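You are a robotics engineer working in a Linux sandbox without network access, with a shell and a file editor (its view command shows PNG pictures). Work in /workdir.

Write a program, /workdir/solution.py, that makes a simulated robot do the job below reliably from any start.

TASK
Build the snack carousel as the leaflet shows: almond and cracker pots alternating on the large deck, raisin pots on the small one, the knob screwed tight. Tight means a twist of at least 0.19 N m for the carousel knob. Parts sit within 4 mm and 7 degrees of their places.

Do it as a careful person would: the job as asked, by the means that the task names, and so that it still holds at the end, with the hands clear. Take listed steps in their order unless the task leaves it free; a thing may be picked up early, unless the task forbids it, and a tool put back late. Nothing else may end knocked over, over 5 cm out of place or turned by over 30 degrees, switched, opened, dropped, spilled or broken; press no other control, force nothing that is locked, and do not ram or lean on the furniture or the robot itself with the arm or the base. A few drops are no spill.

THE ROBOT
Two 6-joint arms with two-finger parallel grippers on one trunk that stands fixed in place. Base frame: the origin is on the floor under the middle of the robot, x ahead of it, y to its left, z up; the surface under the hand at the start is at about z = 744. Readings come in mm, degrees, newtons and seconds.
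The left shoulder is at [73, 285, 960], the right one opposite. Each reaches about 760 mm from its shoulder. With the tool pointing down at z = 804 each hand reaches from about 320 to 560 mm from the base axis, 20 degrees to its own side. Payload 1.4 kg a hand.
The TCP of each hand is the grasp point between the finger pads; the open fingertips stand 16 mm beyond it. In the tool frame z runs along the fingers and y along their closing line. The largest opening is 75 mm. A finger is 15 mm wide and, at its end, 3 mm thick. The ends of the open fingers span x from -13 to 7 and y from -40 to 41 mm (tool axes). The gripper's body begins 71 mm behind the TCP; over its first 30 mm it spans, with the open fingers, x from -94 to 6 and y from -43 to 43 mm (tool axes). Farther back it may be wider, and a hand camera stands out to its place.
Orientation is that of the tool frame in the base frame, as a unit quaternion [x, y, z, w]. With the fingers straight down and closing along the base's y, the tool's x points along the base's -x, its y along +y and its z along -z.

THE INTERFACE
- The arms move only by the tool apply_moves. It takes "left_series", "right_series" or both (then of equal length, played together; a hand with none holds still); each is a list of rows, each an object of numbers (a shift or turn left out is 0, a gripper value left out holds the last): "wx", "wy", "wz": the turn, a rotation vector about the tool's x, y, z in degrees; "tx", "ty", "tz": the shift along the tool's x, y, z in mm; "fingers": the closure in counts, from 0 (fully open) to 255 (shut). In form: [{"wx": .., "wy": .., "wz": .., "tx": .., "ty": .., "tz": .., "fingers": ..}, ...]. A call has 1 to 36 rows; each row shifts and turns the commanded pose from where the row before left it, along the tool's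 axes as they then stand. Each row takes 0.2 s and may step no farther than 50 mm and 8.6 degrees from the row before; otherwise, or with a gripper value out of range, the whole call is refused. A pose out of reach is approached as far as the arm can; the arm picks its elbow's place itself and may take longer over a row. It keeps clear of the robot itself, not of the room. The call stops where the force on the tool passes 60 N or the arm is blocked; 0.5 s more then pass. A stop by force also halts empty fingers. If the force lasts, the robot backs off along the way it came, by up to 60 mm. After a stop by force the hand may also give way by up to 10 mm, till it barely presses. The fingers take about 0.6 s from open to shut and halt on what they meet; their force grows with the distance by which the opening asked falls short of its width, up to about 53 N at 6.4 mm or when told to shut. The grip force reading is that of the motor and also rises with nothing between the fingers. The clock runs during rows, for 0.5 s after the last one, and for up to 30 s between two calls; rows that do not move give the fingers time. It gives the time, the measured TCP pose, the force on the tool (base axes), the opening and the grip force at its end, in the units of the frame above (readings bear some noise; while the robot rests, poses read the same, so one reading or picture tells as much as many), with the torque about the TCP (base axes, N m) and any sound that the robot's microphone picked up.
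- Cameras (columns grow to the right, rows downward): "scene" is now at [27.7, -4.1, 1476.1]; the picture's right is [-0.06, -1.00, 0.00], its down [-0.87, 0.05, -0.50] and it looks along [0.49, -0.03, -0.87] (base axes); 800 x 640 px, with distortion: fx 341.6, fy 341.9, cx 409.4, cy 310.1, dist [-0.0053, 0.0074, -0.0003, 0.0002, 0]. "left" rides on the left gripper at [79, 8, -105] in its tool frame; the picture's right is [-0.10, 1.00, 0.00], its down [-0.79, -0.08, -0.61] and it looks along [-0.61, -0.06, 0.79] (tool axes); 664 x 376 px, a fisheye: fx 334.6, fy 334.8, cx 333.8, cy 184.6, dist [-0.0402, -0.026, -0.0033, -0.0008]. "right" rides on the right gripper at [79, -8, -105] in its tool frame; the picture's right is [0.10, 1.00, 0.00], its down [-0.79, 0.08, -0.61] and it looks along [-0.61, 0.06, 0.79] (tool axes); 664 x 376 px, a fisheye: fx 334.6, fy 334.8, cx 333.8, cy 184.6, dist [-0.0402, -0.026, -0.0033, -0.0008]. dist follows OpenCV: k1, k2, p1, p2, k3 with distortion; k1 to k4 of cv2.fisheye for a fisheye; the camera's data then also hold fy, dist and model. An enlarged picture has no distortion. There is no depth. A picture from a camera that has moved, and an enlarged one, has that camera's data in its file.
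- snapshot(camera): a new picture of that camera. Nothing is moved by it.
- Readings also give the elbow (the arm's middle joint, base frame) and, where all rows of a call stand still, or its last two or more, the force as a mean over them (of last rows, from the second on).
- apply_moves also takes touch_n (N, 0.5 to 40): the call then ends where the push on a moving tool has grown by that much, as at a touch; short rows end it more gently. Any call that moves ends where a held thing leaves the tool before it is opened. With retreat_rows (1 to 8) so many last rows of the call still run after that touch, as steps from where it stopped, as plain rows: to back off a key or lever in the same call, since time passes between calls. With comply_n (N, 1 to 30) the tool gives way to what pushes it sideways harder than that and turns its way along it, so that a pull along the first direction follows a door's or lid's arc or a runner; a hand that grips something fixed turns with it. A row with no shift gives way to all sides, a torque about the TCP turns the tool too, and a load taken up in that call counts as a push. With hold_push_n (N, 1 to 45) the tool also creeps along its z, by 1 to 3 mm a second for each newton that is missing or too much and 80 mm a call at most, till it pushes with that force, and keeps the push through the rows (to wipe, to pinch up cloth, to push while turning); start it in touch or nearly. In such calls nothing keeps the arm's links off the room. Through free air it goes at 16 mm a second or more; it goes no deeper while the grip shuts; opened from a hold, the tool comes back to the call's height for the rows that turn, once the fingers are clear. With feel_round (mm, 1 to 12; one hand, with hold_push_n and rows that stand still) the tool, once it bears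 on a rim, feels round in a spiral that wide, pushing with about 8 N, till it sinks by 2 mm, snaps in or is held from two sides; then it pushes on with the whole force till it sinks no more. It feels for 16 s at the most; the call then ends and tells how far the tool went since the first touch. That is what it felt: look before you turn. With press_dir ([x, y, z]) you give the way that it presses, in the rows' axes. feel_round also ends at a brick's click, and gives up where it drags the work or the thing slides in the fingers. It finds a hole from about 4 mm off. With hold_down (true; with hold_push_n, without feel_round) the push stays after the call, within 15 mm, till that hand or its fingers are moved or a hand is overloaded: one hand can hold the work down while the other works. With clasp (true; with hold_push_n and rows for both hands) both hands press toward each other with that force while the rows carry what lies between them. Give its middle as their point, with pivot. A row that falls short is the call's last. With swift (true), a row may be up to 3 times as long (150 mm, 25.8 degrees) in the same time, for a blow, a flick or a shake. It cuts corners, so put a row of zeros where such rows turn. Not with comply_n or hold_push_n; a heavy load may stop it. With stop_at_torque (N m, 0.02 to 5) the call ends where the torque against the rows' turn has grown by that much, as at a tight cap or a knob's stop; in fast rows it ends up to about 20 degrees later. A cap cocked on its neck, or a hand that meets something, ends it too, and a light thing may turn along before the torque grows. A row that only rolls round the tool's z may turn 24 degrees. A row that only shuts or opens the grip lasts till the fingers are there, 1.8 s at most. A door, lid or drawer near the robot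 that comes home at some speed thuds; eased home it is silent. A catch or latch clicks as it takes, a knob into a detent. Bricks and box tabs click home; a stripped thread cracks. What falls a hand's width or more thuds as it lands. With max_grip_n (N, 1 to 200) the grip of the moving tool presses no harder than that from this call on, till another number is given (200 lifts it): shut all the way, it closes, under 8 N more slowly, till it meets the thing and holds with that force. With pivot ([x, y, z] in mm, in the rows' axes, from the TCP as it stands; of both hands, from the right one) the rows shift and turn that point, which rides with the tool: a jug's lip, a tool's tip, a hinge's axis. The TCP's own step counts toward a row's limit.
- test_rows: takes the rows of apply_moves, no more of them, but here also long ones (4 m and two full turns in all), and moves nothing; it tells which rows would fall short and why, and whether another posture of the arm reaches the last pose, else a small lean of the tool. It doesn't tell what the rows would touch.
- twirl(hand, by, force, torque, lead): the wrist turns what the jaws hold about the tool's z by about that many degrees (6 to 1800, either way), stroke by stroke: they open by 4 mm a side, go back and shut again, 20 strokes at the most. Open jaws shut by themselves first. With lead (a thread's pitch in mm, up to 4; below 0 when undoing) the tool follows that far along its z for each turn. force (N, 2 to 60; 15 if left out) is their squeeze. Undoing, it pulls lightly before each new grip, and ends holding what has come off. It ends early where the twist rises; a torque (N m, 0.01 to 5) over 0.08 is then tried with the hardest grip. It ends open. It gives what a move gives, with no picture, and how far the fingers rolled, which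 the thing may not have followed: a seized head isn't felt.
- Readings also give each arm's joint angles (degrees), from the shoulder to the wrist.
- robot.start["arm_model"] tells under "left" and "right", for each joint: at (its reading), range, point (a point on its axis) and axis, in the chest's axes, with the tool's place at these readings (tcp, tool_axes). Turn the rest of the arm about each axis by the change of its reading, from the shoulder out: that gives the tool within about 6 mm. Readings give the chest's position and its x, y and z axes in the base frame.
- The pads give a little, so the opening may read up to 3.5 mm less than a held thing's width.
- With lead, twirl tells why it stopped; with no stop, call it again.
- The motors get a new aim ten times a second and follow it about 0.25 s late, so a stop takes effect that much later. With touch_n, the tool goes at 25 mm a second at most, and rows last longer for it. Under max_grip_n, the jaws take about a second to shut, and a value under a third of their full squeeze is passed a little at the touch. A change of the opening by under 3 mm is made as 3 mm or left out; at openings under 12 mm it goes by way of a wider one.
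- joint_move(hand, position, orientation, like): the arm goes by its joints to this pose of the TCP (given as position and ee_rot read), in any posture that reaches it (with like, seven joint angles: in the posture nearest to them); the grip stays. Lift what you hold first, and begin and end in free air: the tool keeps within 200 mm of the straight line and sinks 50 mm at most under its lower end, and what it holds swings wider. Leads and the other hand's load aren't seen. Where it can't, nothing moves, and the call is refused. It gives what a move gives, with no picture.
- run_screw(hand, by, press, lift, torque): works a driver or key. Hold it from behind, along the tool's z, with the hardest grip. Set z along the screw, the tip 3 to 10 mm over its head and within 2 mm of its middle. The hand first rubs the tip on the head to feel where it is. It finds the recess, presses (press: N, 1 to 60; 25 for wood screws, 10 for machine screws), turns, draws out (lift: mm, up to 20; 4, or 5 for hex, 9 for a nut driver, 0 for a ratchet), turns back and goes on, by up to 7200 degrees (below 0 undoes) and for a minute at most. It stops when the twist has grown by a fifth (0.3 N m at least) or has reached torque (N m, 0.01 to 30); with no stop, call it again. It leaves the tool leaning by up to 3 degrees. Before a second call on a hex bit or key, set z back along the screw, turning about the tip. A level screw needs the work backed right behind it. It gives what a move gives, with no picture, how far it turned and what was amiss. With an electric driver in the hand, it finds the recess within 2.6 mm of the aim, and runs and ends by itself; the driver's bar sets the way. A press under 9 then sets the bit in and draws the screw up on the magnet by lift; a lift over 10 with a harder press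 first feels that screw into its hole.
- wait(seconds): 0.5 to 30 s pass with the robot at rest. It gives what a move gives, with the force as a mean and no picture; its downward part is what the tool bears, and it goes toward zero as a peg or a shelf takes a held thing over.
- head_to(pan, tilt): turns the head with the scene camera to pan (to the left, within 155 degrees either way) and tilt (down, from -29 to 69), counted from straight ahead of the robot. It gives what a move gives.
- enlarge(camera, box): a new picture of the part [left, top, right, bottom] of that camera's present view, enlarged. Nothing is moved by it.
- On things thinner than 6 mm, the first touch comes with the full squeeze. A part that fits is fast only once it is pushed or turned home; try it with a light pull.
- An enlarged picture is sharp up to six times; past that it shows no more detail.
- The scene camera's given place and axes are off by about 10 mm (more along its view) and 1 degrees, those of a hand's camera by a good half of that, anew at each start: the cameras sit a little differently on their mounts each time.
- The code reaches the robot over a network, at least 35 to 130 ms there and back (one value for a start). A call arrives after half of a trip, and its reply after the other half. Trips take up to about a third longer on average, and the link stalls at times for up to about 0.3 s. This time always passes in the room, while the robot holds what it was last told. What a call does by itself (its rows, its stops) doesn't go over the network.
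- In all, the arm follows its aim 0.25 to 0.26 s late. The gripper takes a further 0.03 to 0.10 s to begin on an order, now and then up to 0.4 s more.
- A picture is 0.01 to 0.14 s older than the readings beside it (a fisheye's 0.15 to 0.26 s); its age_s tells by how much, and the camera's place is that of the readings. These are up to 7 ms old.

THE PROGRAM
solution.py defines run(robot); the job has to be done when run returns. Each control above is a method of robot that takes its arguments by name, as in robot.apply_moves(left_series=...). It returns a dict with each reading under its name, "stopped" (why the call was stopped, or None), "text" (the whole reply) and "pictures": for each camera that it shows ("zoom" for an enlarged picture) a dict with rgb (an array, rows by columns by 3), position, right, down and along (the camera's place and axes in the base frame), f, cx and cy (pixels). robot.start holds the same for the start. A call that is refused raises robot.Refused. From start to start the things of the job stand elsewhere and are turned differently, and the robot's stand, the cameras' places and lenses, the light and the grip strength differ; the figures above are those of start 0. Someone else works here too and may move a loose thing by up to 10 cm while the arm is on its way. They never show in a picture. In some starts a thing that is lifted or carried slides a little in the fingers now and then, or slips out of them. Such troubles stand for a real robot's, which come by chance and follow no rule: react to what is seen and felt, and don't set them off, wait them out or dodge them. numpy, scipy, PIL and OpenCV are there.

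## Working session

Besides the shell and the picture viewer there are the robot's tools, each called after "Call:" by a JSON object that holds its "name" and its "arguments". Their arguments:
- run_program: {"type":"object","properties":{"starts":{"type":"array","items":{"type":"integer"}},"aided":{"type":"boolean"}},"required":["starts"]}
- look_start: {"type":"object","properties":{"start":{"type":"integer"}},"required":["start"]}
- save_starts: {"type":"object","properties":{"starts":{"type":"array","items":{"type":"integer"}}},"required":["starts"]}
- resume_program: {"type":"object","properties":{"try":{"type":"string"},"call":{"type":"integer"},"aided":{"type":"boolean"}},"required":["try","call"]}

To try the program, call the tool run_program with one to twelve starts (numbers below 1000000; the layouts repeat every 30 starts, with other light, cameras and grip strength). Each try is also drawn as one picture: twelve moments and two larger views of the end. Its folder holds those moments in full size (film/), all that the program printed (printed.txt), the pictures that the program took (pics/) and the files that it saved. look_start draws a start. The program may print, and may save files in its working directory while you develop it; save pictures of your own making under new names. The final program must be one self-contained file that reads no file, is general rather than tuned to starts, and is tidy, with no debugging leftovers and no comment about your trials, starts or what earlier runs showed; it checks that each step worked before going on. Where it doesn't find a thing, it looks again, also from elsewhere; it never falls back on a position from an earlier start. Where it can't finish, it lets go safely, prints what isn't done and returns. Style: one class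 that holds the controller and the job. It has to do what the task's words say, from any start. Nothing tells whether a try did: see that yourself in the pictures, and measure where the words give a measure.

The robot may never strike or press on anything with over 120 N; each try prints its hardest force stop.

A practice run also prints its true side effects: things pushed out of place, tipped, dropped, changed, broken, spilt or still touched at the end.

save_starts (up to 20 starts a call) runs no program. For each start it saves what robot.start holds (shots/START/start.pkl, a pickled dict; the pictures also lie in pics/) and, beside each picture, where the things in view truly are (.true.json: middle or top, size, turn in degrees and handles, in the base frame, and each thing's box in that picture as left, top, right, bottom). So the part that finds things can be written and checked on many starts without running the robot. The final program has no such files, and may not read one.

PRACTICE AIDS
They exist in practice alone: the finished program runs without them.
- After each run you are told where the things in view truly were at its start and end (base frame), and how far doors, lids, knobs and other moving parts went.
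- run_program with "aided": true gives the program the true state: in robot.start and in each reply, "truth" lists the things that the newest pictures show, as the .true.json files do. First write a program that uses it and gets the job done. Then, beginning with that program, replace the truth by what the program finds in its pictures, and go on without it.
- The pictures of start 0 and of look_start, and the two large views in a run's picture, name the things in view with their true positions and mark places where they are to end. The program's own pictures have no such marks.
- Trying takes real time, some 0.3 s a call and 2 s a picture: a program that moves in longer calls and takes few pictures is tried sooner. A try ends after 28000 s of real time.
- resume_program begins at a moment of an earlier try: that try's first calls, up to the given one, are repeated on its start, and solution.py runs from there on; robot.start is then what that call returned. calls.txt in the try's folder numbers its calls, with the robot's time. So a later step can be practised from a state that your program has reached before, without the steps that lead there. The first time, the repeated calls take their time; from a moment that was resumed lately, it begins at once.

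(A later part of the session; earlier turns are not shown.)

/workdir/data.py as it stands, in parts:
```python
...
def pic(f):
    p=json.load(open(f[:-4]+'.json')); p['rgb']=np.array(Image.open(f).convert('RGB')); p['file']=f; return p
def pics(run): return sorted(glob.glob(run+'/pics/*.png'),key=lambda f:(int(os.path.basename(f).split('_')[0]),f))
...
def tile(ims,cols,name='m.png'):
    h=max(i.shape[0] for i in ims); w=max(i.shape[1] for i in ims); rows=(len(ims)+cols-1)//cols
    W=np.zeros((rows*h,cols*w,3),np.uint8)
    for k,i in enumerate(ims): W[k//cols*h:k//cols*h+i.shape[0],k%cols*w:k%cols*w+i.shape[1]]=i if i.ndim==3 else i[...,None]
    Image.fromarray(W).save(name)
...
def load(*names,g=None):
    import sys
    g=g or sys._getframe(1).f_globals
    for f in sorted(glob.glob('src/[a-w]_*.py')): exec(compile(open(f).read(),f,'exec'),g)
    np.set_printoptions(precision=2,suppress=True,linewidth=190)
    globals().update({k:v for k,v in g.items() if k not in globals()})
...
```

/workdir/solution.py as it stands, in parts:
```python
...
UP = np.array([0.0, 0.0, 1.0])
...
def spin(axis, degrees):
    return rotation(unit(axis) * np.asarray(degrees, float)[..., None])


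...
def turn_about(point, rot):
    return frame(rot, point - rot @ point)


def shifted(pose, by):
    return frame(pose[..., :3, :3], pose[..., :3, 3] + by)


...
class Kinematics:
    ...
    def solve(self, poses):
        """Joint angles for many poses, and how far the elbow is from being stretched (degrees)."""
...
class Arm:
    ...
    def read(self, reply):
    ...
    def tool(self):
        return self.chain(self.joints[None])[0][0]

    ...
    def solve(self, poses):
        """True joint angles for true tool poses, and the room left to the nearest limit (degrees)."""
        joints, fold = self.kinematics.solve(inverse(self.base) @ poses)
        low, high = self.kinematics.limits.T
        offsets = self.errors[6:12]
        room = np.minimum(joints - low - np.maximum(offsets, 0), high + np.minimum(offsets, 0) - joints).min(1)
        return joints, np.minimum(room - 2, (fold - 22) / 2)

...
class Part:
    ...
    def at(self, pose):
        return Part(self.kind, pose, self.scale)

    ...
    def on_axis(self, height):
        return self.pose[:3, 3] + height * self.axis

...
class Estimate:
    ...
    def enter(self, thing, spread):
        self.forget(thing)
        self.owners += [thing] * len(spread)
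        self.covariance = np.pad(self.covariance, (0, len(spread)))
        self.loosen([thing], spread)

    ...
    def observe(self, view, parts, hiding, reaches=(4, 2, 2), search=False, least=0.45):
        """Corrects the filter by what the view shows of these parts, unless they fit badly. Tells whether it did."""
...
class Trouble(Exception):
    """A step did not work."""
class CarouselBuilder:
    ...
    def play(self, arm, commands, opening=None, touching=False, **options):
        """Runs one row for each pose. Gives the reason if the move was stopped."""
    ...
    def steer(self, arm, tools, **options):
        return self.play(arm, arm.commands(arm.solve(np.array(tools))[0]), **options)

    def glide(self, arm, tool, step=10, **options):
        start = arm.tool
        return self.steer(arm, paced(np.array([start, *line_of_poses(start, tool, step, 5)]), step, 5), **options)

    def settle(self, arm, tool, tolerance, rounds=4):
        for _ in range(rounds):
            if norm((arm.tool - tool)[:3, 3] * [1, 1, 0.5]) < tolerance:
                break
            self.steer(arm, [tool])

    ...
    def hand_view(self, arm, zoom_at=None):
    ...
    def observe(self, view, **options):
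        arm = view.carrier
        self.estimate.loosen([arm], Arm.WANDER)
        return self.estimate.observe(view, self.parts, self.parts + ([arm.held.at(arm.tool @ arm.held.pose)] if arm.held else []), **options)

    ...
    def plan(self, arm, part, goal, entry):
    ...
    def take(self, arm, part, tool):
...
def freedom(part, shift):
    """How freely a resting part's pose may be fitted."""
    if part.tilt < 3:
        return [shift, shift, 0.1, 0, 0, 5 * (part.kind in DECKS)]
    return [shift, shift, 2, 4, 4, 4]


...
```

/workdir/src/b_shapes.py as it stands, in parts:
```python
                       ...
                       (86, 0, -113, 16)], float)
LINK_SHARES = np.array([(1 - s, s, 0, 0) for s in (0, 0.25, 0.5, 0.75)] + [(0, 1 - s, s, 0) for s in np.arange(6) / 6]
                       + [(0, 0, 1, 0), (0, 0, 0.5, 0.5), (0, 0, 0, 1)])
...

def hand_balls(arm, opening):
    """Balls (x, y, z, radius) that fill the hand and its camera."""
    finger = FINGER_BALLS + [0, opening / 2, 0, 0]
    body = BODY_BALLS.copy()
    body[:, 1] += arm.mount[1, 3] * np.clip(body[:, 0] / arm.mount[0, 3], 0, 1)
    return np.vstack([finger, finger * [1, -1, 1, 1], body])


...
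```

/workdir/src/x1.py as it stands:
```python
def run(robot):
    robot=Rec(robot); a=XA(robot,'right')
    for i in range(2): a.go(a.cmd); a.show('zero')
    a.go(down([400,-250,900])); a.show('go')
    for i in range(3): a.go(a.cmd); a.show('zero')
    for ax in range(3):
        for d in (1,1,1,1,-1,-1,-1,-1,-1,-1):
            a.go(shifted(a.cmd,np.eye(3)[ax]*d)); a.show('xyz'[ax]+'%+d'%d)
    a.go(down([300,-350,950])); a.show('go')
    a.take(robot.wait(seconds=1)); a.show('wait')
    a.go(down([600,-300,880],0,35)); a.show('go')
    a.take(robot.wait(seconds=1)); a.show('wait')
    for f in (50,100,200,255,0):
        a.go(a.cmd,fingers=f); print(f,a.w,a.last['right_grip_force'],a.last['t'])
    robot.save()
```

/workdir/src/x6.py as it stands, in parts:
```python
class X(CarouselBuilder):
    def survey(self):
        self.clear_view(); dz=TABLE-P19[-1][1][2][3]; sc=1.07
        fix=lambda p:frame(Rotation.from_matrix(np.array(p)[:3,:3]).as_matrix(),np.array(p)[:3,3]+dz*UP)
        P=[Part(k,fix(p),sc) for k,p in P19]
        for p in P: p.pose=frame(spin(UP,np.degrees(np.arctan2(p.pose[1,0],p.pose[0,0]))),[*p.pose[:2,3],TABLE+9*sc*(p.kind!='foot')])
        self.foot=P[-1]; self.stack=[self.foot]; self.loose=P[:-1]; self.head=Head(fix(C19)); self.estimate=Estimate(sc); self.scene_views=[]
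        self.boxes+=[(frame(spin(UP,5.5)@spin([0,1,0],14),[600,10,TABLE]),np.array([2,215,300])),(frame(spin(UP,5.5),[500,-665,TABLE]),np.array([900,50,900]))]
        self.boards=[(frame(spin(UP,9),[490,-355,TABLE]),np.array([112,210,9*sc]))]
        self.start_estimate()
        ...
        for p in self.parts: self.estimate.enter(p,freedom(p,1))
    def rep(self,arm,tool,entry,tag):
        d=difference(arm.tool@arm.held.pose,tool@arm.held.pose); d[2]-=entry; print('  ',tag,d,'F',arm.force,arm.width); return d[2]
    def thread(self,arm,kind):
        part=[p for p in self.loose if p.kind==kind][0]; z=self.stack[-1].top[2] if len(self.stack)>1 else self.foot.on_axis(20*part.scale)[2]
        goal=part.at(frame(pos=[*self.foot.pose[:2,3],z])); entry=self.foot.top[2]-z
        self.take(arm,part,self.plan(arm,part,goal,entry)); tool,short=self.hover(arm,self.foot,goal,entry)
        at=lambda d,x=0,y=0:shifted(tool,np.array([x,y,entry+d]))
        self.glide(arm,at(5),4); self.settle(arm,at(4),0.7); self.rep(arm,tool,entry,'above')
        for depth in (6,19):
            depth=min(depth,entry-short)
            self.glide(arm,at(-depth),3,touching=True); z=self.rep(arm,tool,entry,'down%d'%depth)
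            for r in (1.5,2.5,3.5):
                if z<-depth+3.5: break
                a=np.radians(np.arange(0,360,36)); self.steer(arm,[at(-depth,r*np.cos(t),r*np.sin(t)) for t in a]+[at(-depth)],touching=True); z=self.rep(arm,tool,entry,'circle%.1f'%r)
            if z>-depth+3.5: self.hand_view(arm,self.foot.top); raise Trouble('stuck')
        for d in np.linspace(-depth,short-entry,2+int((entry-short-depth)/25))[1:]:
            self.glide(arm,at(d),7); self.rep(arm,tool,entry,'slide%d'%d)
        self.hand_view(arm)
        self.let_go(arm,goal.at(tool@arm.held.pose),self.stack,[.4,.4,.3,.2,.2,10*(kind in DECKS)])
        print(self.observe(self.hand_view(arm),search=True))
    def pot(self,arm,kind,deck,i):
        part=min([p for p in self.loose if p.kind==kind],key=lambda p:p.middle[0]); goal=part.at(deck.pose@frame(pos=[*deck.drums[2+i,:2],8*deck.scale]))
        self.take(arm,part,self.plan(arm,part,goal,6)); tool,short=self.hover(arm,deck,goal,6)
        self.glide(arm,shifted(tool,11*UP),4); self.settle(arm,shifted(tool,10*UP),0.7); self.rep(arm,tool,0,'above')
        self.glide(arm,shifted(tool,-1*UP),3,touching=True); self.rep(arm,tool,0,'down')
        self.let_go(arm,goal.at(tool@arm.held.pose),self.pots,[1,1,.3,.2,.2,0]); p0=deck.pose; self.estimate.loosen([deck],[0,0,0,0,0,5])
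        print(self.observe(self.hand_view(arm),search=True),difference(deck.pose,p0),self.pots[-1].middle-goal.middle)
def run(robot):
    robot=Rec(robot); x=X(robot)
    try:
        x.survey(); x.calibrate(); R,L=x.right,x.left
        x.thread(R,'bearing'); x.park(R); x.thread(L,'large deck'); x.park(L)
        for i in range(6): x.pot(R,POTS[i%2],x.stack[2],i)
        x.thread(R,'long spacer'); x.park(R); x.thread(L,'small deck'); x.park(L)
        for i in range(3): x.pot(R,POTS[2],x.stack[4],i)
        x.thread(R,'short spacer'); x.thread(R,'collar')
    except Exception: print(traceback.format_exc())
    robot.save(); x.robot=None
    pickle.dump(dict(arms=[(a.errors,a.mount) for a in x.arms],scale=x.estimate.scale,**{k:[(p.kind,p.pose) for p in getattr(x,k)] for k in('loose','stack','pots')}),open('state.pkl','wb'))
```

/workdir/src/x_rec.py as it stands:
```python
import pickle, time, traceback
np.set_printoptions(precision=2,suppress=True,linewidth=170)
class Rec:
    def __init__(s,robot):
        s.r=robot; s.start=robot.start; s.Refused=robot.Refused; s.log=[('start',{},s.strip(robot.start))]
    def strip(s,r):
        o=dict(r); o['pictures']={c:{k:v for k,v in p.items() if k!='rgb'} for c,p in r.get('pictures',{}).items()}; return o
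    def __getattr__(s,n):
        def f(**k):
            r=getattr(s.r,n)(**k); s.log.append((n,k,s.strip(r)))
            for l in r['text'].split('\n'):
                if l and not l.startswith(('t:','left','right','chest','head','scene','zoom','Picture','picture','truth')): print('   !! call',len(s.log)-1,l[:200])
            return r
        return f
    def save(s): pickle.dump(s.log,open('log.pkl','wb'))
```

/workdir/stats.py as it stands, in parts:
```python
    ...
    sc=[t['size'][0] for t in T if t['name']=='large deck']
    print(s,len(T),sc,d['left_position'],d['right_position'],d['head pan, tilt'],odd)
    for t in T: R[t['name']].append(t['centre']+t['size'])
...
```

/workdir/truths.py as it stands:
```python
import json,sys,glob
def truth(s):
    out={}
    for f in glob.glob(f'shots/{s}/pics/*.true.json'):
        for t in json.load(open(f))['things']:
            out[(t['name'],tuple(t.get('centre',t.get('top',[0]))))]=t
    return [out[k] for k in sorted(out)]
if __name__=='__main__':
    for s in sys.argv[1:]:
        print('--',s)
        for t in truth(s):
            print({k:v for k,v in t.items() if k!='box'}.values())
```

Call:
{"name": "run_program", "arguments": {"starts": [19]}}

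```text
start 19: the program ran to its end; ended at 8 s after 3 calls; force stops 0; side effects: none; picture: runs/011_start19/film.png
truly, at the start (base frame, mm): thrust bearing middle [387.0, -204.0, 751.0], turned -80.0 degrees; large deck middle [352.0, 250.0, 765.0], turned -93.0 degrees; almond pot middle [497.0, -280.0, 777.0], turned -10.0 degrees; cracker pot middle [579.0, -255.0, 777.0], turned 20.0 degrees; almond pot middle [581.0, -425.0, 777.0], turned 130.0 degrees; cracker pot middle [591.0, -323.0, 777.0], turned 36.0 degrees; almond pot middle [388.0, -385.0, 777.0], turned -61.0 degrees; cracker pot middle [463.0, -191.0, 777.0], turned -150.0 degrees; long spacer middle [401.0, -287.0, 766.0], turned -80.0 degrees; small deck middle [421.0, 462.0, 763.0], turned -30.0 degrees; raisin pot middle [622.0, -514.0, 769.0], turned -107.0 degrees; raisin pot middle [491.0, -356.0, 769.0], turned -70.0 degrees; raisin pot middle [455.0, -491.0, 769.0], turned -171.0 degrees; short spacer middle [515.0, -151.0, 754.0], turned 135.0 degrees; brass collar middle [475.0, -427.0, 750.0], turned 31.0 degrees; carousel knob middle [554.0, -491.0, 766.0], turned 56.0 degrees
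truly, at the end (base frame, mm): thrust bearing middle [387.0, -204.0, 751.0], turned -80.0 degrees; large deck middle [352.0, 250.0, 765.0], turned -93.0 degrees; almond pot middle [497.0, -280.0, 777.0], turned -10.0 degrees; cracker pot middle [579.0, -255.0, 777.0], turned 20.0 degrees; almond pot middle [581.0, -425.0, 777.0], turned 130.0 degrees; cracker pot middle [591.0, -323.0, 777.0], turned 36.0 degrees; almond pot middle [388.0, -385.0, 777.0], turned -61.0 degrees; cracker pot middle [463.0, -191.0, 777.0], turned -150.0 degrees; long spacer middle [401.0, -287.0, 766.0], turned -80.0 degrees; small deck middle [421.0, 462.0, 763.0], turned -30.0 degrees; raisin pot middle [622.0, -514.0, 769.0], turned -107.0 degrees; raisin pot middle [491.0, -356.0, 769.0], turned -70.0 degrees; raisin pot middle [455.0, -491.0, 769.0], turned -171.0 degrees; short spacer middle [515.0, -151.0, 754.0], turned 135.0 degrees; brass collar middle [475.0, -427.0, 750.0], turned 31.0 degrees; carousel knob middle [554.0, -491.0, 766.0], turned 56.0 degrees
Traceback (most recent call last):
  File "solution.py", line 1283, in run
    x.survey(); x.calibrate(); R,L=x.right,x.left
                ~~~~~~~~~~~^^
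  File "solution.py", line 1119, in calibrate
    self.go_to_see(arm, point, *stance, margin=25)
    ~~~~~~~~~~~~~~^^^^^^^^^^^^^^^^^^^^^^^^^^^^^^^^
  File "solution.py", line 1108, in go_to_see
    self.travel(arm, joints[cost.argmin()], None if arm.held else 75, margin)
    ~~~~~~~~~~~^^^^^^^^^^^^^^^^^^^^^^^^^^^^^^^^^^^^^^^^^^^^^^^^^^^^^^^^^^^^^^
  File "solution.py", line 1057, in travel
    raise Trouble("there is no clear way for the arm")
<run_path>.Trouble: there is no clear way for the arm
```

```bash
cd /workdir && python3 - <<'E'
s=open('src/b_shapes.py').read()
a=s.index('LINK_SHARES = '); b=s.index('def hand_balls')
s=s[:a]+'''# Balls along the links: shares of shoulder, elbow, knuckle and wrist in their places, and their radii.
LINK_SHARES = np.array([(0.5, 0.5, 0, 0), (0.25, 0.75, 0, 0), *((0, 1 - s, s, 0) for s in np.arange(7) / 6),
                        (0, 0, 0.5, 0.5), (0, 0, 0, 1)])
LINK_RADII = np.array([40, 45, 60, 55, 50, 45, 42, 42, 45, 48, 48])


'''+s[b:]
open('src/b_shapes.py','w').write(s)
E
sed -i 's/spin(\[0,1,0\],14)/spin([0,1,0],33)/' src/x6.py
cat > mock.py <<'E'
import pickle,numpy as np
from scipy.spatial.transform import Rotation
class Mock:
    class Refused(Exception): pass
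    def __init__(s,g,start):
        s.g=g; s.start=pickle.load(open(f'shots/{start}/start.pkl','rb')); s.s={k:v for k,v in s.start.items() if k!='pictures'}; s.n=0; s.t=0
        s.K={h:g['Kinematics'](h,s.start['arm_model'][h],np.array(s.start['chest position'])) for h in('left','right')}
        s.T={h:g['frame'](Rotation.from_quat(s.start[h+'_ee_rot']).as_matrix(),s.start[h+'_position']) for h in s.K}
    def out(s,**k): s.n+=1; return {**s.s,'text':'','stopped':None,'pictures':{},'t':s.t,**k}
    def wait(s,seconds): s.t+=seconds; return s.out()
    def head_to(s,**k): return s.out()
    def snapshot(s,camera): return s.out(pictures={camera:s.start['pictures'][camera]})
    def enlarge(s,camera,box): return s.out(pictures={'zoom':s.start['pictures'][camera]})
    def apply_moves(s,**k):
        g=s.g
        for h in s.K:
            rows=k.get(h+'_series',[]); assert len(rows)<=36
            for r in rows:
                t=np.array([r[a] for a in('tx','ty','tz')]); w=np.array([r[a] for a in('wx','wy','wz')]); assert g['norm'](t)<=50 and g['norm'](w)<=8.6,(t,w)
                s.T[h]=s.T[h]@g['frame'](g['rotation'](w),t); q,f=s.K[h].solve(s.T[h][None]); q=q[0]; s.t+=.2
                if (q<s.K[h].limits[:,0]).any() or (q>s.K[h].limits[:,1]).any() or f[0]<10: print('MOCK limit',h,q,f)
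                if 'fingers' in r: assert 0<=r['fingers']<=255; s.s[h+'_width']=75*(1-r['fingers']/255)
                s.s[h+'_position']=list(s.T[h][:3,3]); s.s[h+'_ee_rot']=list(Rotation.from_matrix(s.T[h][:3,:3]).as_quat()); s.s[h+'_joint angles']=list(np.insert(q,2,0))
        s.t+=.5; return s.out()
if __name__=='__main__':
    import sys,os; g={}; exec(compile(open('solution.py').read(),'/workdir/solution.py','exec'),g); m=Mock(g,int(sys.argv[1]))
    g['Estimate'].observe=lambda *a,**k:True; g['fit_mount']=lambda v,m:(m,1); os.chdir('/tmp'); g['run'](m); print(m.n,'calls',m.t,'s')
E
cat src/[a-w]_*.py src/x_rec.py src/x_19.py src/x6.py > solution.py; time python3 mock.py 19 | grep -v "^   \(slide\|down\|above\)\|^ \(look\|at\|closed\)\|^True" | cut -c1-200
```

```text
calib [True, True, True, True, True, True] 1.07
calib [True, True, True, True, True, True] 1.07
calib [True, True, True, True, True, True, True, True, True, True, True, True] 1.07
plan bearing lean 25.0 cost 7.129843592645462 1.350985352904632
 hold True [0. 0. 0. 0. 0. 0.] w 0.0 obs True [0. 0. 0. 0. 0. 0.] short 39.881818181818176
plan large deck lean -55.0 cost 4.081793163176247 1.2831007390015228
 hold True [0. 0. 0. 0. 0. 0.] w 0.0 obs True [0. 0. 0. 0. 0. 0.] short 0.0
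plan almond pot lean 20.0 cost 2.4241759095021744 1.2722108665691372
 hold True [0. 0. 0. 0. 0. 0.] w 0.0 obs True [0. 0. 0. 0. 0. 0.] short 0.0
plan cracker pot lean 0.0 cost 2.172256513995434 1.3084351422351734
 hold True [0. 0. 0. 0. 0. 0.] w 0.0 obs True [0. 0. 0. 0. 0. 0.] short 0.0
plan almond pot lean 0.0 cost 2.02283936500211 1.32415569588794
 hold True [0. 0. 0. 0. 0. 0.] w 0.0 obs True [0. 0. 0. 0. 0. 0.] short 0.0
plan cracker pot lean 5.0 cost 2.2430727693076413 1.6521273398519545
 hold True [0. 0. 0. 0. 0. 0.] w 0.0 obs True [0. 0. 0. 0. 0. 0.] short 0.0
plan almond pot lean -25.0 cost 2.6544210999970965 1.371038299503164
 hold True [0. 0. 0. 0. 0. 0.] w 0.0 obs True [0. 0. 0. 0. 0. 0.] short 0.0
plan cracker pot lean -30.0 cost 3.092939785770906 1.3241748326619225
 hold True [0. 0. 0. 0. 0. 0.] w 0.0 obs True [0. 0. 0. 0. 0. 0.] short 0.0
plan long spacer lean 20.0 cost 3.000375332138315 1.2733651991653625
 hold True [0. 0. 0. 0. 0. 0.] w 0.0 obs True [0. 0. 0. 0. 0. 0.] short 0.0
plan small deck lean 25.0 cost 2.974147627227957 1.5054912604957376
 hold True [0. 0. 0. 0. 0. 0.] w 0.0 obs True [0. 0. 0. 0. 0. 0.] short 0.0
plan raisin pot lean -30.0 cost 2.626219048169046 1.2707957295649326
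 hold True [0. 0. 0. 0. 0. 0.] w 0.0 obs True [0. 0. 0. 0. 0. 0.] short 0.0
plan raisin pot lean 10.0 cost 2.1929425221170185 1.3097793737336485
 hold True [0. 0. 0. 0. 0. 0.] w 0.0 obs True [0. 0. 0. 0. 0. 0.] short 0.0
plan raisin pot lean -35.0 cost 2.795077422105944 1.4393688883384648
 hold True [0. 0. 0. 0. 0. 0.] w 0.0 obs True [0. 0. 0. 0. 0. 0.] short 0.0
plan short spacer lean -20.0 cost 4.156981539708414 1.3092141740915588
 hold True [0. 0. 0. 0. 0. 0.] w 0.0 obs True [0. 0. 0. 0. 0. 0.] short 0.0
plan collar lean 15.0 cost 3.6236618057942263 1.4252748220636402
 hold True [0. 0. 0. 0. 0. 0.] w 0.0 obs True [0. 0. 0. 0. 0. 0.] short 0.0
342 calls 490.4999999999864 s
real	0m20.002s
user	0m32.198s
sys	0m0.801s
```

Call:
{"name": "run_program", "arguments": {"starts": [19]}}

```text
start 19: the program ran to its end; ended at 111 s after 62 calls; force stops 0; side effects: carousel foot is still touched; picture: runs/012_start19/film.png
truly, at the start (base frame, mm): thrust bearing middle [387.0, -204.0, 751.0], turned -80.0 degrees; large deck middle [352.0, 250.0, 765.0], turned -93.0 degrees; almond pot middle [497.0, -280.0, 777.0], turned -10.0 degrees; cracker pot middle [579.0, -255.0, 777.0], turned 20.0 degrees; almond pot middle [581.0, -425.0, 777.0], turned 130.0 degrees; cracker pot middle [591.0, -323.0, 777.0], turned 36.0 degrees; almond pot middle [388.0, -385.0, 777.0], turned -61.0 degrees; cracker pot middle [463.0, -191.0, 777.0], turned -150.0 degrees; long spacer middle [401.0, -287.0, 766.0], turned -80.0 degrees; small deck middle [421.0, 462.0, 763.0], turned -30.0 degrees; raisin pot middle [622.0, -514.0, 769.0], turned -107.0 degrees; raisin pot middle [491.0, -356.0, 769.0], turned -70.0 degrees; raisin pot middle [455.0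, -491.0, 769.0], turned -171.0 degrees; short spacer middle [515.0, -151.0, 754.0], turned 135.0 degrees; brass collar middle [475.0, -427.0, 750.0], turned 31.0 degrees; carousel knob middle [554.0, -491.0, 766.0], turned 56.0 degrees
truly, at the end (base frame, mm): thrust bearing middle [384.0, -208.0, 751.0], turned -80.0 degrees; large deck middle [352.0, 250.0, 765.0], turned -93.0 degrees; almond pot middle [497.0, -280.0, 777.0], turned -10.0 degrees; cracker pot middle [579.0, -255.0, 777.0], turned 20.0 degrees; almond pot middle [581.0, -425.0, 777.0], turned 130.0 degrees; cracker pot middle [591.0, -323.0, 777.0], turned 36.0 degrees; almond pot middle [388.0, -385.0, 777.0], turned -61.0 degrees; cracker pot middle [463.0, -191.0, 777.0], turned -150.0 degrees; long spacer middle [401.0, -287.0, 766.0], turned -80.0 degrees; small deck middle [421.0, 462.0, 763.0], turned -30.0 degrees; raisin pot middle [622.0, -514.0, 769.0], turned -107.0 degrees; raisin pot middle [491.0, -356.0, 769.0], turned -70.0 degrees; raisin pot middle [455.0, -491.0, 769.0], turned -171.0 degrees; short spacer middle [515.0, -151.0, 754.0], turned 135.0 degrees; brass collar middle [475.0, -427.0, 750.0], turned 31.0 degrees; carousel knob middle [554.0, -491.0, 766.0], turned 56.0 degrees
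   !! call 6 taken
   !! call 9 taken
   !! call 12 taken
   !! call 15 taken
   !! call 18 taken
   !! call 21 taken
calib [True, True, True, True, True, True] 1.0731885390049638
   !! call 25 taken
   !! call 28 taken
   !! call 31 taken
   !! call 34 taken
   !! call 37 taken
   !! call 40 taken
calib [True, True, True, True, True, True] 1.0691111089433718
calib [True, True, True, True, True, True, True, True, True, True, True, True] 1.0694016538356947
plan bearing lean 25.0 cost 7.250392276865475 1.3742013281152368
   !! call 44 taken
 look True [-0.04  0.08  0.  ]
 at grasp [-0.34  1.6   0.27 -0.06 -0.06  0.16]
 closed 51.0 51.110217649096384 [ 0.55 -0.39  0.28 -0.17  0.19  0.33]
   !! call 50 stopped in row 5 (right hand): the held thing left the tool; the commanded pose is now the measured one
   !! call 54 1.79 times; it has an f, cx and cy of its own
 hold False [ 0.  0.  0. -0.  0. -0.] w 0.0 obs True [-1.37  0.9  -1.53 -0.2  -0.25 -0.05] short 39.85951618842134
   above [-0.29  0.4   3.28  0.07  0.2   0.14] F [-2.7 -0.3 -1.1] 0.0
   down6 [-0.87  1.04  0.79  0.64 -0.37  0.  ] F [3.8 0.1 2.1] 0.0
   circle1.5 [-0.89  1.04  0.41  0.67 -0.4  -0.08] F [-1.6 -0.1  0.8] 0.0
   circle2.5 [-0.52  1.24  0.47  0.69 -0.42  0.01] F [ 2.3 -0.1  2.8] 0.0
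   circle3.5 [-1.23  0.95  0.06  0.62 -0.32  0.09] F [ 0.9 -0.4  3.4] 0.0
   !! call 62 1.79 times; it has an f, cx and cy of its own
Traceback (most recent call last):
  File "solution.py", line 1285, in run
    x.thread(R,'bearing'); x.park(R); x.thread(L,'large deck'); x.park(L)
    ~~~~~~~~^^^^^^^^^^^^^
  File "solution.py", line 1268, in thread
    if z>-depth+3.5: self.hand_view(arm,self.foot.top); raise Trouble('stuck')
                                                        ^^^^^^^^^^^^^^^^^^^^^^
<run_path>.Trouble: stuck
```

```bash
cd /workdir && python3 - <<'E'
import pickle
L=pickle.load(open('runs/012_start19/log.pkl','rb'))
for i in range(45,52):
    n,k,r=L[i]; print(i,n,len(k.get('right_series',[])),r.get('right_position'),r.get('right_width'),r.get('right_grip_force'),r.get('right_ft_force'),r.get('t'))
s=open('src/x_rec.py').read()
s=s.replace("if l and not l.startswith","if l and not r.get('pictures') and not l.startswith")
open('src/x_rec.py','w').write(s)
s=open('src/x6.py').read()
s=s.replace("    def rep(self",'''    def fetch(self,arm,part,goal,entry):
        for k in range(3):
            self.take(arm,part,self.plan(arm,part,goal,entry))
            if arm.width>10: return
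            arm.held=None; self.loose.append(part); self.estimate.enter(part,freedom(part,8)); self.glide(arm,shifted(arm.tool,30*UP),opening=75); print(self.observe(self.hand_view(arm),search=True),part.middle)
        raise Trouble('slips')
    def rep(self''').replace("self.take(arm,part,self.plan(arm,part,goal,entry)); tool","self.fetch(arm,part,goal,entry); tool").replace("self.take(arm,part,self.plan(arm,part,goal,6))","self.fetch(arm,part,goal,6)")
open('src/x6.py','w').write(s)
E
cat src/[a-w]_*.py src/x_rec.py src/x_19.py src/x6.py > solution.py
```

```text
45 apply_moves 4 [385.7, -207.4, 781.1] 63.0 0.0 [-0.1, 0.0, 0.8] 79.3
46 apply_moves 6 [386.5, -209.8, 759.7] 63.0 0.1 [0.1, -0.3, 0.8] 81.1
47 apply_moves 1 [386.8, -210.0, 759.6] 63.0 0.1 [-0.4, -0.2, 1.0] 81.9
48 apply_moves 1 [387.1, -210.1, 759.5] 63.0 0.5 [-0.3, 1.9, 0.9] 82.7
49 apply_moves 7 [387.9, -212.0, 759.5] 51.0 28.4 [-0.9, -0.2, 1.8] 85.2
50 apply_moves 5 [386.6, -215.4, 786.4] 0.5 0.1 [-1.6, -1.4, 0.6] 88.4
51 apply_moves 33 [467.5, -29.8, 961.0] 0.0 6.5 [6.4, 1.1, 1.0] 95.9
```

Call:
{"name": "run_program", "arguments": {"starts": [19]}}

```text
start 19: the program ran to its end; ended at 113 s after 64 calls; force stops 0; side effects: carousel bearing is still touched; picture: runs/013_start19/film.png
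truly, at the start (base frame, mm): thrust bearing middle [387.0, -204.0, 751.0], turned -80.0 degrees; large deck middle [352.0, 250.0, 765.0], turned -93.0 degrees; almond pot middle [497.0, -280.0, 777.0], turned -10.0 degrees; cracker pot middle [579.0, -255.0, 777.0], turned 20.0 degrees; almond pot middle [581.0, -425.0, 777.0], turned 130.0 degrees; cracker pot middle [591.0, -323.0, 777.0], turned 36.0 degrees; almond pot middle [388.0, -385.0, 777.0], turned -61.0 degrees; cracker pot middle [463.0, -191.0, 777.0], turned -150.0 degrees; long spacer middle [401.0, -287.0, 766.0], turned -80.0 degrees; small deck middle [421.0, 462.0, 763.0], turned -30.0 degrees; raisin pot middle [622.0, -514.0, 769.0], turned -107.0 degrees; raisin pot middle [491.0, -356.0, 769.0], turned -70.0 degrees; raisin pot middle [455.0, -491.0, 769.0], turned -171.0 degrees; short spacer middle [515.0, -151.0, 754.0], turned 135.0 degrees; brass collar middle [475.0, -427.0, 750.0], turned 31.0 degrees; carousel knob middle [554.0, -491.0, 766.0], turned 56.0 degrees
truly, at the end (base frame, mm): thrust bearing middle [462.0, -19.0, 928.0], turned 82.0 degrees; large deck middle [352.0, 250.0, 765.0], turned -93.0 degrees; almond pot middle [497.0, -280.0, 777.0], turned -10.0 degrees; cracker pot middle [579.0, -255.0, 777.0], turned 20.0 degrees; almond pot middle [581.0, -425.0, 777.0], turned 130.0 degrees; cracker pot middle [591.0, -323.0, 777.0], turned 36.0 degrees; almond pot middle [388.0, -385.0, 777.0], turned -61.0 degrees; cracker pot middle [463.0, -191.0, 777.0], turned -150.0 degrees; long spacer middle [401.0, -287.0, 766.0], turned -80.0 degrees; small deck middle [421.0, 462.0, 763.0], turned -30.0 degrees; raisin pot middle [622.0, -514.0, 769.0], turned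 -107.0 degrees; raisin pot middle [491.0, -356.0, 769.0], turned -70.0 degrees; raisin pot middle [455.0, -491.0, 769.0], turned -171.0 degrees; short spacer middle [515.0, -151.0, 754.0], turned 135.0 degrees; brass collar middle [475.0, -427.0, 750.0], turned 31.0 degrees; carousel knob middle [554.0, -491.0, 766.0], turned 56.0 degrees
calib [True, True, True, True, True, True] 1.073479446989063
calib [True, True, True, True, True, True] 1.0690495534089943
calib [True, True, True, True, True, True, True, True, True, True, True, True] 1.0693574688987664
plan bearing lean 25.0 cost 7.248796018601512 1.3752841486677863
 look True [-0.    0.04 -0.  ]
 at grasp [-0.62  0.89 -0.03 -0.2   0.19  0.13]
 closed 51.0 51.10326218028626 [-0.08  0.77  0.22 -0.06  0.01  0.24]
 hold True [-0.33  0.16  0.94 -0.04 -2.62 -0.03] w 51.0 obs True [ 0.16  1.25 -1.44 -0.23 -0.08 -0.23] short 39.85786929531764
   above [ 0.33  0.17  3.6   0.08 -0.05 -0.16] F [ 1.4  0.1 -2.2] 51.0
   down6 [-0.63 -0.22 -4.63  0.11 -0.15 -0.14] F [ 0.7  0.7 -1.8] 51.0
   down19 [  0.57   0.11 -13.68   0.28  -0.64  -0.16] F [ 0.5  0.4 -2. ] 51.0
   circle1.5 [  0.84   0.3  -13.53   0.17  -0.44   0.03] F [ 0.5  0.3 -1.1] 51.0
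   circle2.5 [  0.13   0.69 -15.24   0.44  -0.56   0.05] F [ 0.8  1.4 -1.2] 51.0
   circle3.5 [  0.78   0.94 -13.11   0.5   -0.75   0.14] F [ 0.3  0.  -1.5] 51.0
Traceback (most recent call last):
  File "solution.py", line 1291, in run
    x.thread(R,'bearing'); x.park(R); x.thread(L,'large deck'); x.park(L)
    ~~~~~~~~^^^^^^^^^^^^^
  File "solution.py", line 1274, in thread
    if z>-depth+3.5: self.hand_view(arm,self.foot.top); raise Trouble('stuck')
                                                        ^^^^^^^^^^^^^^^^^^^^^^
<run_path>.Trouble: stuck
```

```bash
cd /workdir && python3 - <<'E'
s=open('src/x6.py').read()
a=s.index("        self.glide(arm,at(5),4); self.settle"); b=s.index("        for d in np.linspace(-depth")
s=s[:a]+'''        depth=min(21,entry-short); Z=lambda:(arm.tool@arm.held.pose)[2,3]-(tool@arm.held.pose)[2,3]-entry
        def star(k):
            rows=[]
            for j in range(2):
                t=np.radians(67*(2*k+j)); rows+=[at(-depth,r*np.cos(t),r*np.sin(t)) for r in (1.5,3,1.5,0,-1.5,-3,-1.5,0)]
            self.steer(arm,rows,touching=True)
        def rock(k):
            rows=[]; p=self.foot.on_axis(172*part.scale)
            for j,t in enumerate(np.radians(np.arange(16)*40+100*k)):
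                e=np.array([np.cos(t),np.sin(t),0]); g=min(1,(j+1)/3,(15-j)/3); rows.append(turn_about(p,spin(np.cross(UP,e),-3*g))@at(-depth,*(2.5*g*e[:2])))
            self.steer(arm,rows,touching=True)
        def feel(k):
            self.steer(arm,[at(Z())],touching=True)
            self.play(arm,[arm.command]*3,touching=True,hold_push_n=5,feel_round=2.5,press_dir=(arm.tool[:3,:3].T@-UP).tolist()); arm.command=arm.reading
        for m in ([star,rock]*4+[feel]*3 if kind in('bearing','large deck') else [])+[rock]:
            self.glide(arm,at(5),4); self.settle(arm,at(4),0.7); self.glide(arm,at(-depth),3,touching=True); zs=[Z()]; t0=self.robot.log[-1][2]['t']
            for k in range(8 if m is not feel else 2):
                if zs[-1]<-min(16.5,depth-2): break
                m(k); zs.append(Z())
            print('   ',m.__name__,np.array(zs).round(1),'%.0fs'%(self.robot.log[-1][2]['t']-t0),arm.width)
'''+s[b:]
s=s.replace("        for i in range(6): x.pot","        raise Trouble()\n        for i in range(6): x.pot")
open('src/x6.py','w').write(s)
E
cat src/[a-w]_*.py src/x_rec.py src/x_19.py src/x6.py > solution.py; python3 mock.py 19 | tail -8
```

```text
  File "/workdir/solution.py", line 1265, in thread
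    self.fetch(arm,part,goal,entry); tool,short=self.hover(arm,self.foot,goal,entry)
    ~~~~~~~~~~^^^^^^^^^^^^^^^^^^^^^
  File "/workdir/solution.py", line 1259, in fetch
    raise Trouble('slips')
Trouble: slips

71 calls 91.10000000000052 s
```

Call:
{"name": "run_program", "arguments": {"starts": [19]}}

```text
start 19: the program ran to its end; ended at 528 s after 249 calls; force stops 0; side effects: none; picture: runs/014_start19/film.png
truly, at the start (base frame, mm): thrust bearing middle [387.0, -204.0, 751.0], turned -80.0 degrees; large deck middle [352.0, 250.0, 765.0], turned -93.0 degrees; almond pot middle [497.0, -280.0, 777.0], turned -10.0 degrees; cracker pot middle [579.0, -255.0, 777.0], turned 20.0 degrees; almond pot middle [581.0, -425.0, 777.0], turned 130.0 degrees; cracker pot middle [591.0, -323.0, 777.0], turned 36.0 degrees; almond pot middle [388.0, -385.0, 777.0], turned -61.0 degrees; cracker pot middle [463.0, -191.0, 777.0], turned -150.0 degrees; long spacer middle [401.0, -287.0, 766.0], turned -80.0 degrees; small deck middle [421.0, 462.0, 763.0], turned -30.0 degrees; raisin pot middle [622.0, -514.0, 769.0], turned -107.0 degrees; raisin pot middle [491.0, -356.0, 769.0], turned -70.0 degrees; raisin pot middle [455.0, -491.0, 769.0], turned -171.0 degrees; short spacer middle [515.0, -151.0, 754.0], turned 135.0 degrees; brass collar middle [475.0, -427.0, 750.0], turned 31.0 degrees; carousel knob middle [554.0, -491.0, 766.0], turned 56.0 degrees
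truly, at the end (base frame, mm): large deck middle [467.0, -23.0, 792.0], turned -83.0 degrees; almond pot middle [497.0, -280.0, 777.0], turned -10.0 degrees; cracker pot middle [579.0, -255.0, 777.0], turned 20.0 degrees; almond pot middle [581.0, -425.0, 777.0], turned 130.0 degrees; cracker pot middle [591.0, -323.0, 777.0], turned 36.0 degrees; almond pot middle [388.0, -385.0, 777.0], turned -61.0 degrees; cracker pot middle [463.0, -191.0, 777.0], turned -150.0 degrees; long spacer middle [401.0, -287.0, 766.0], turned -80.0 degrees; small deck middle [421.0, 462.0, 763.0], turned -30.0 degrees; raisin pot middle [622.0, -514.0, 769.0], turned -107.0 degrees; raisin pot middle [491.0, -356.0, 769.0], turned -70.0 degrees; raisin pot middle [455.0, -491.0, 769.0], turned -171.0 degrees; short spacer middle [515.0, -151.0, 754.0], turned 135.0 degrees; brass collar middle [475.0, -427.0, 750.0], turned 31.0 degrees; carousel knob middle [554.0, -491.0, 766.0], turned 56.0 degrees
closed 51.0 51.11370800776822 [-0.36 -0.17  0.36 -0.16 -0.21 -0.04]
 hold True [0.72 0.54 0.19 0.16 2.76 0.06] w 51.0 obs True [-1.52 -0.06 -0.52  0.06 -0.22 -0.13] short 39.866869912801434
    star [-21.1] 0s 51.0
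    rock [-21.3] 0s 51.0
    star [-19.7] 0s 51.0
    rock [-17.4] 0s 51.0
    star [-20.1] 0s 51.0
    rock [-21.7] 0s 51.0
    star [-17.1] 0s 51.0
    rock [-20.8] 0s 51.0
    feel [-18.5] 0s 51.0
    feel [-23.6] 0s 51.0
    feel [-17.] 0s 51.0
    rock [-16.4 -19.6] 4s 51.0
   slide-43 [  0.65   0.19 -38.22   0.45   0.21  -0.26] F [ 1.1  2.4 -0.4] 51.0
   slide-66 [  0.8    0.08 -64.81   0.5    0.16  -0.27] F [-0.1 -0.2 -1. ] 51.0
   slide-89 [  1.09  -1.51 -92.11   0.03  -0.1   -0.03] F [ 2.1  3.9 -1.9] 51.0
   slide-112 [   1.08   -0.69 -109.99    0.08   -0.03   -0.06] F [-0.4  0.5 -0.8] 51.0
   slide-135 [   1.31   -0.43 -134.46    0.13   -0.07   -0.07] F [-0.3  0.2 -0.9] 51.0
True
plan large deck lean -55.0 cost 4.083021767124605 1.2853670906455252
 look True [-0.04  0.34 -0.01]
 at grasp [-0.55 -0.73  0.24 -0.27  0.14 -0.25]
 closed 31.8 216.19725897368087 [-0.4  -0.64 -0.09 -0.21 -0.06 -0.19]
 hold True [-0.51  0.26  0.12 -0.03 -0.27  0.13] w 31.8 obs False [0. 0. 0. 0. 0. 0.] short 0.0
    star [-0.1  0.2 -0.1 -0.1  0.1 -0.1 -0.3  0.2 -0.2] 30s 31.8
    rock [-13.5 -22.3] 4s 31.8
    star [-12.6 -12.9 -12.8 -13.5 -16.6] 15s 31.8
    rock [-12.6 -19.7] 4s 31.8
    star [-12.3 -13.2 -13.  -14.8 -16.2 -16.9] 19s 31.8
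    rock [-12.7 -12.9 -13.9 -15.5 -12.8 -13.  -15.4 -15.1 -13.3] 30s 31.8
    star [-13.7 -13.5 -13.2 -13.6 -13.  -13.4 -13.5 -13.3 -13.5] 30s 31.8
    rock [-11.8 -13.  -13.8 -14.  -13.1 -13.4 -14.2 -14.  -13.5] 30s 31.8
    feel [-19.1] 0s 31.8
   !! call 221 the left tool went since the first touch: [1.3, -1.8, -72.9]
    feel [-13.5 -85.9] 14s 31.8
    feel [-15.8 -94. ] 13s 31.8
    rock [-14.7 -20.2] 4s 31.8
   slide-44 [  3.55  -2.65 -41.38   0.08  -0.46  -0.1 ] F [ 0.7 -0.6 -3. ] 31.8
   slide-68 [  3.45  -2.78 -66.31   0.02  -0.35  -0.1 ] F [-0.8 -0.1 -3.8] 31.8
   slide-91 [  3.54  -2.65 -89.62  -0.2   -0.5    0.08] F [-0.2  0.4 -3.6] 31.8
   slide-115 [   2.76   -3.23 -114.71    0.09   -0.07   -0.03] F [ 1.4 -2.  -3.9] 31.8
   slide-139 [   2.98   -3.22 -137.47    0.02   -0.15   -0.03] F [ 0.8 -0.8 -4.6] 31.8
   slide-162 [   4.09   -5.67 -153.27   -1.16   -0.61   -0.63] F [ 2.  -1.6 -3.6] 31.8
True
Traceback (most recent call last):
  File "solution.py", line 1304, in run
    raise Trouble()
<run_path>.Trouble
```

```bash
cd /workdir && ls runs/014_start19/pics/*.png | tail -9 | xargs -n1 basename | tr '\n' ' '; python3 -c "
from data import *
F=pics('runs/014_start19')[-8:]
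ims=[pic(f)['rgb'] for f in F]; ims=[cv2.resize(i,(376,376),interpolation=cv2.INTER_AREA) if i.shape[0]>400 else i[:,110:560] for i in ims]
tile(ims,4)"
```

```text
050_right.png 056_right.png 068_zoom.png 143_right.png 148_right.png 153_left.png 162_zoom.png 288_left.png 292_left.png 
```

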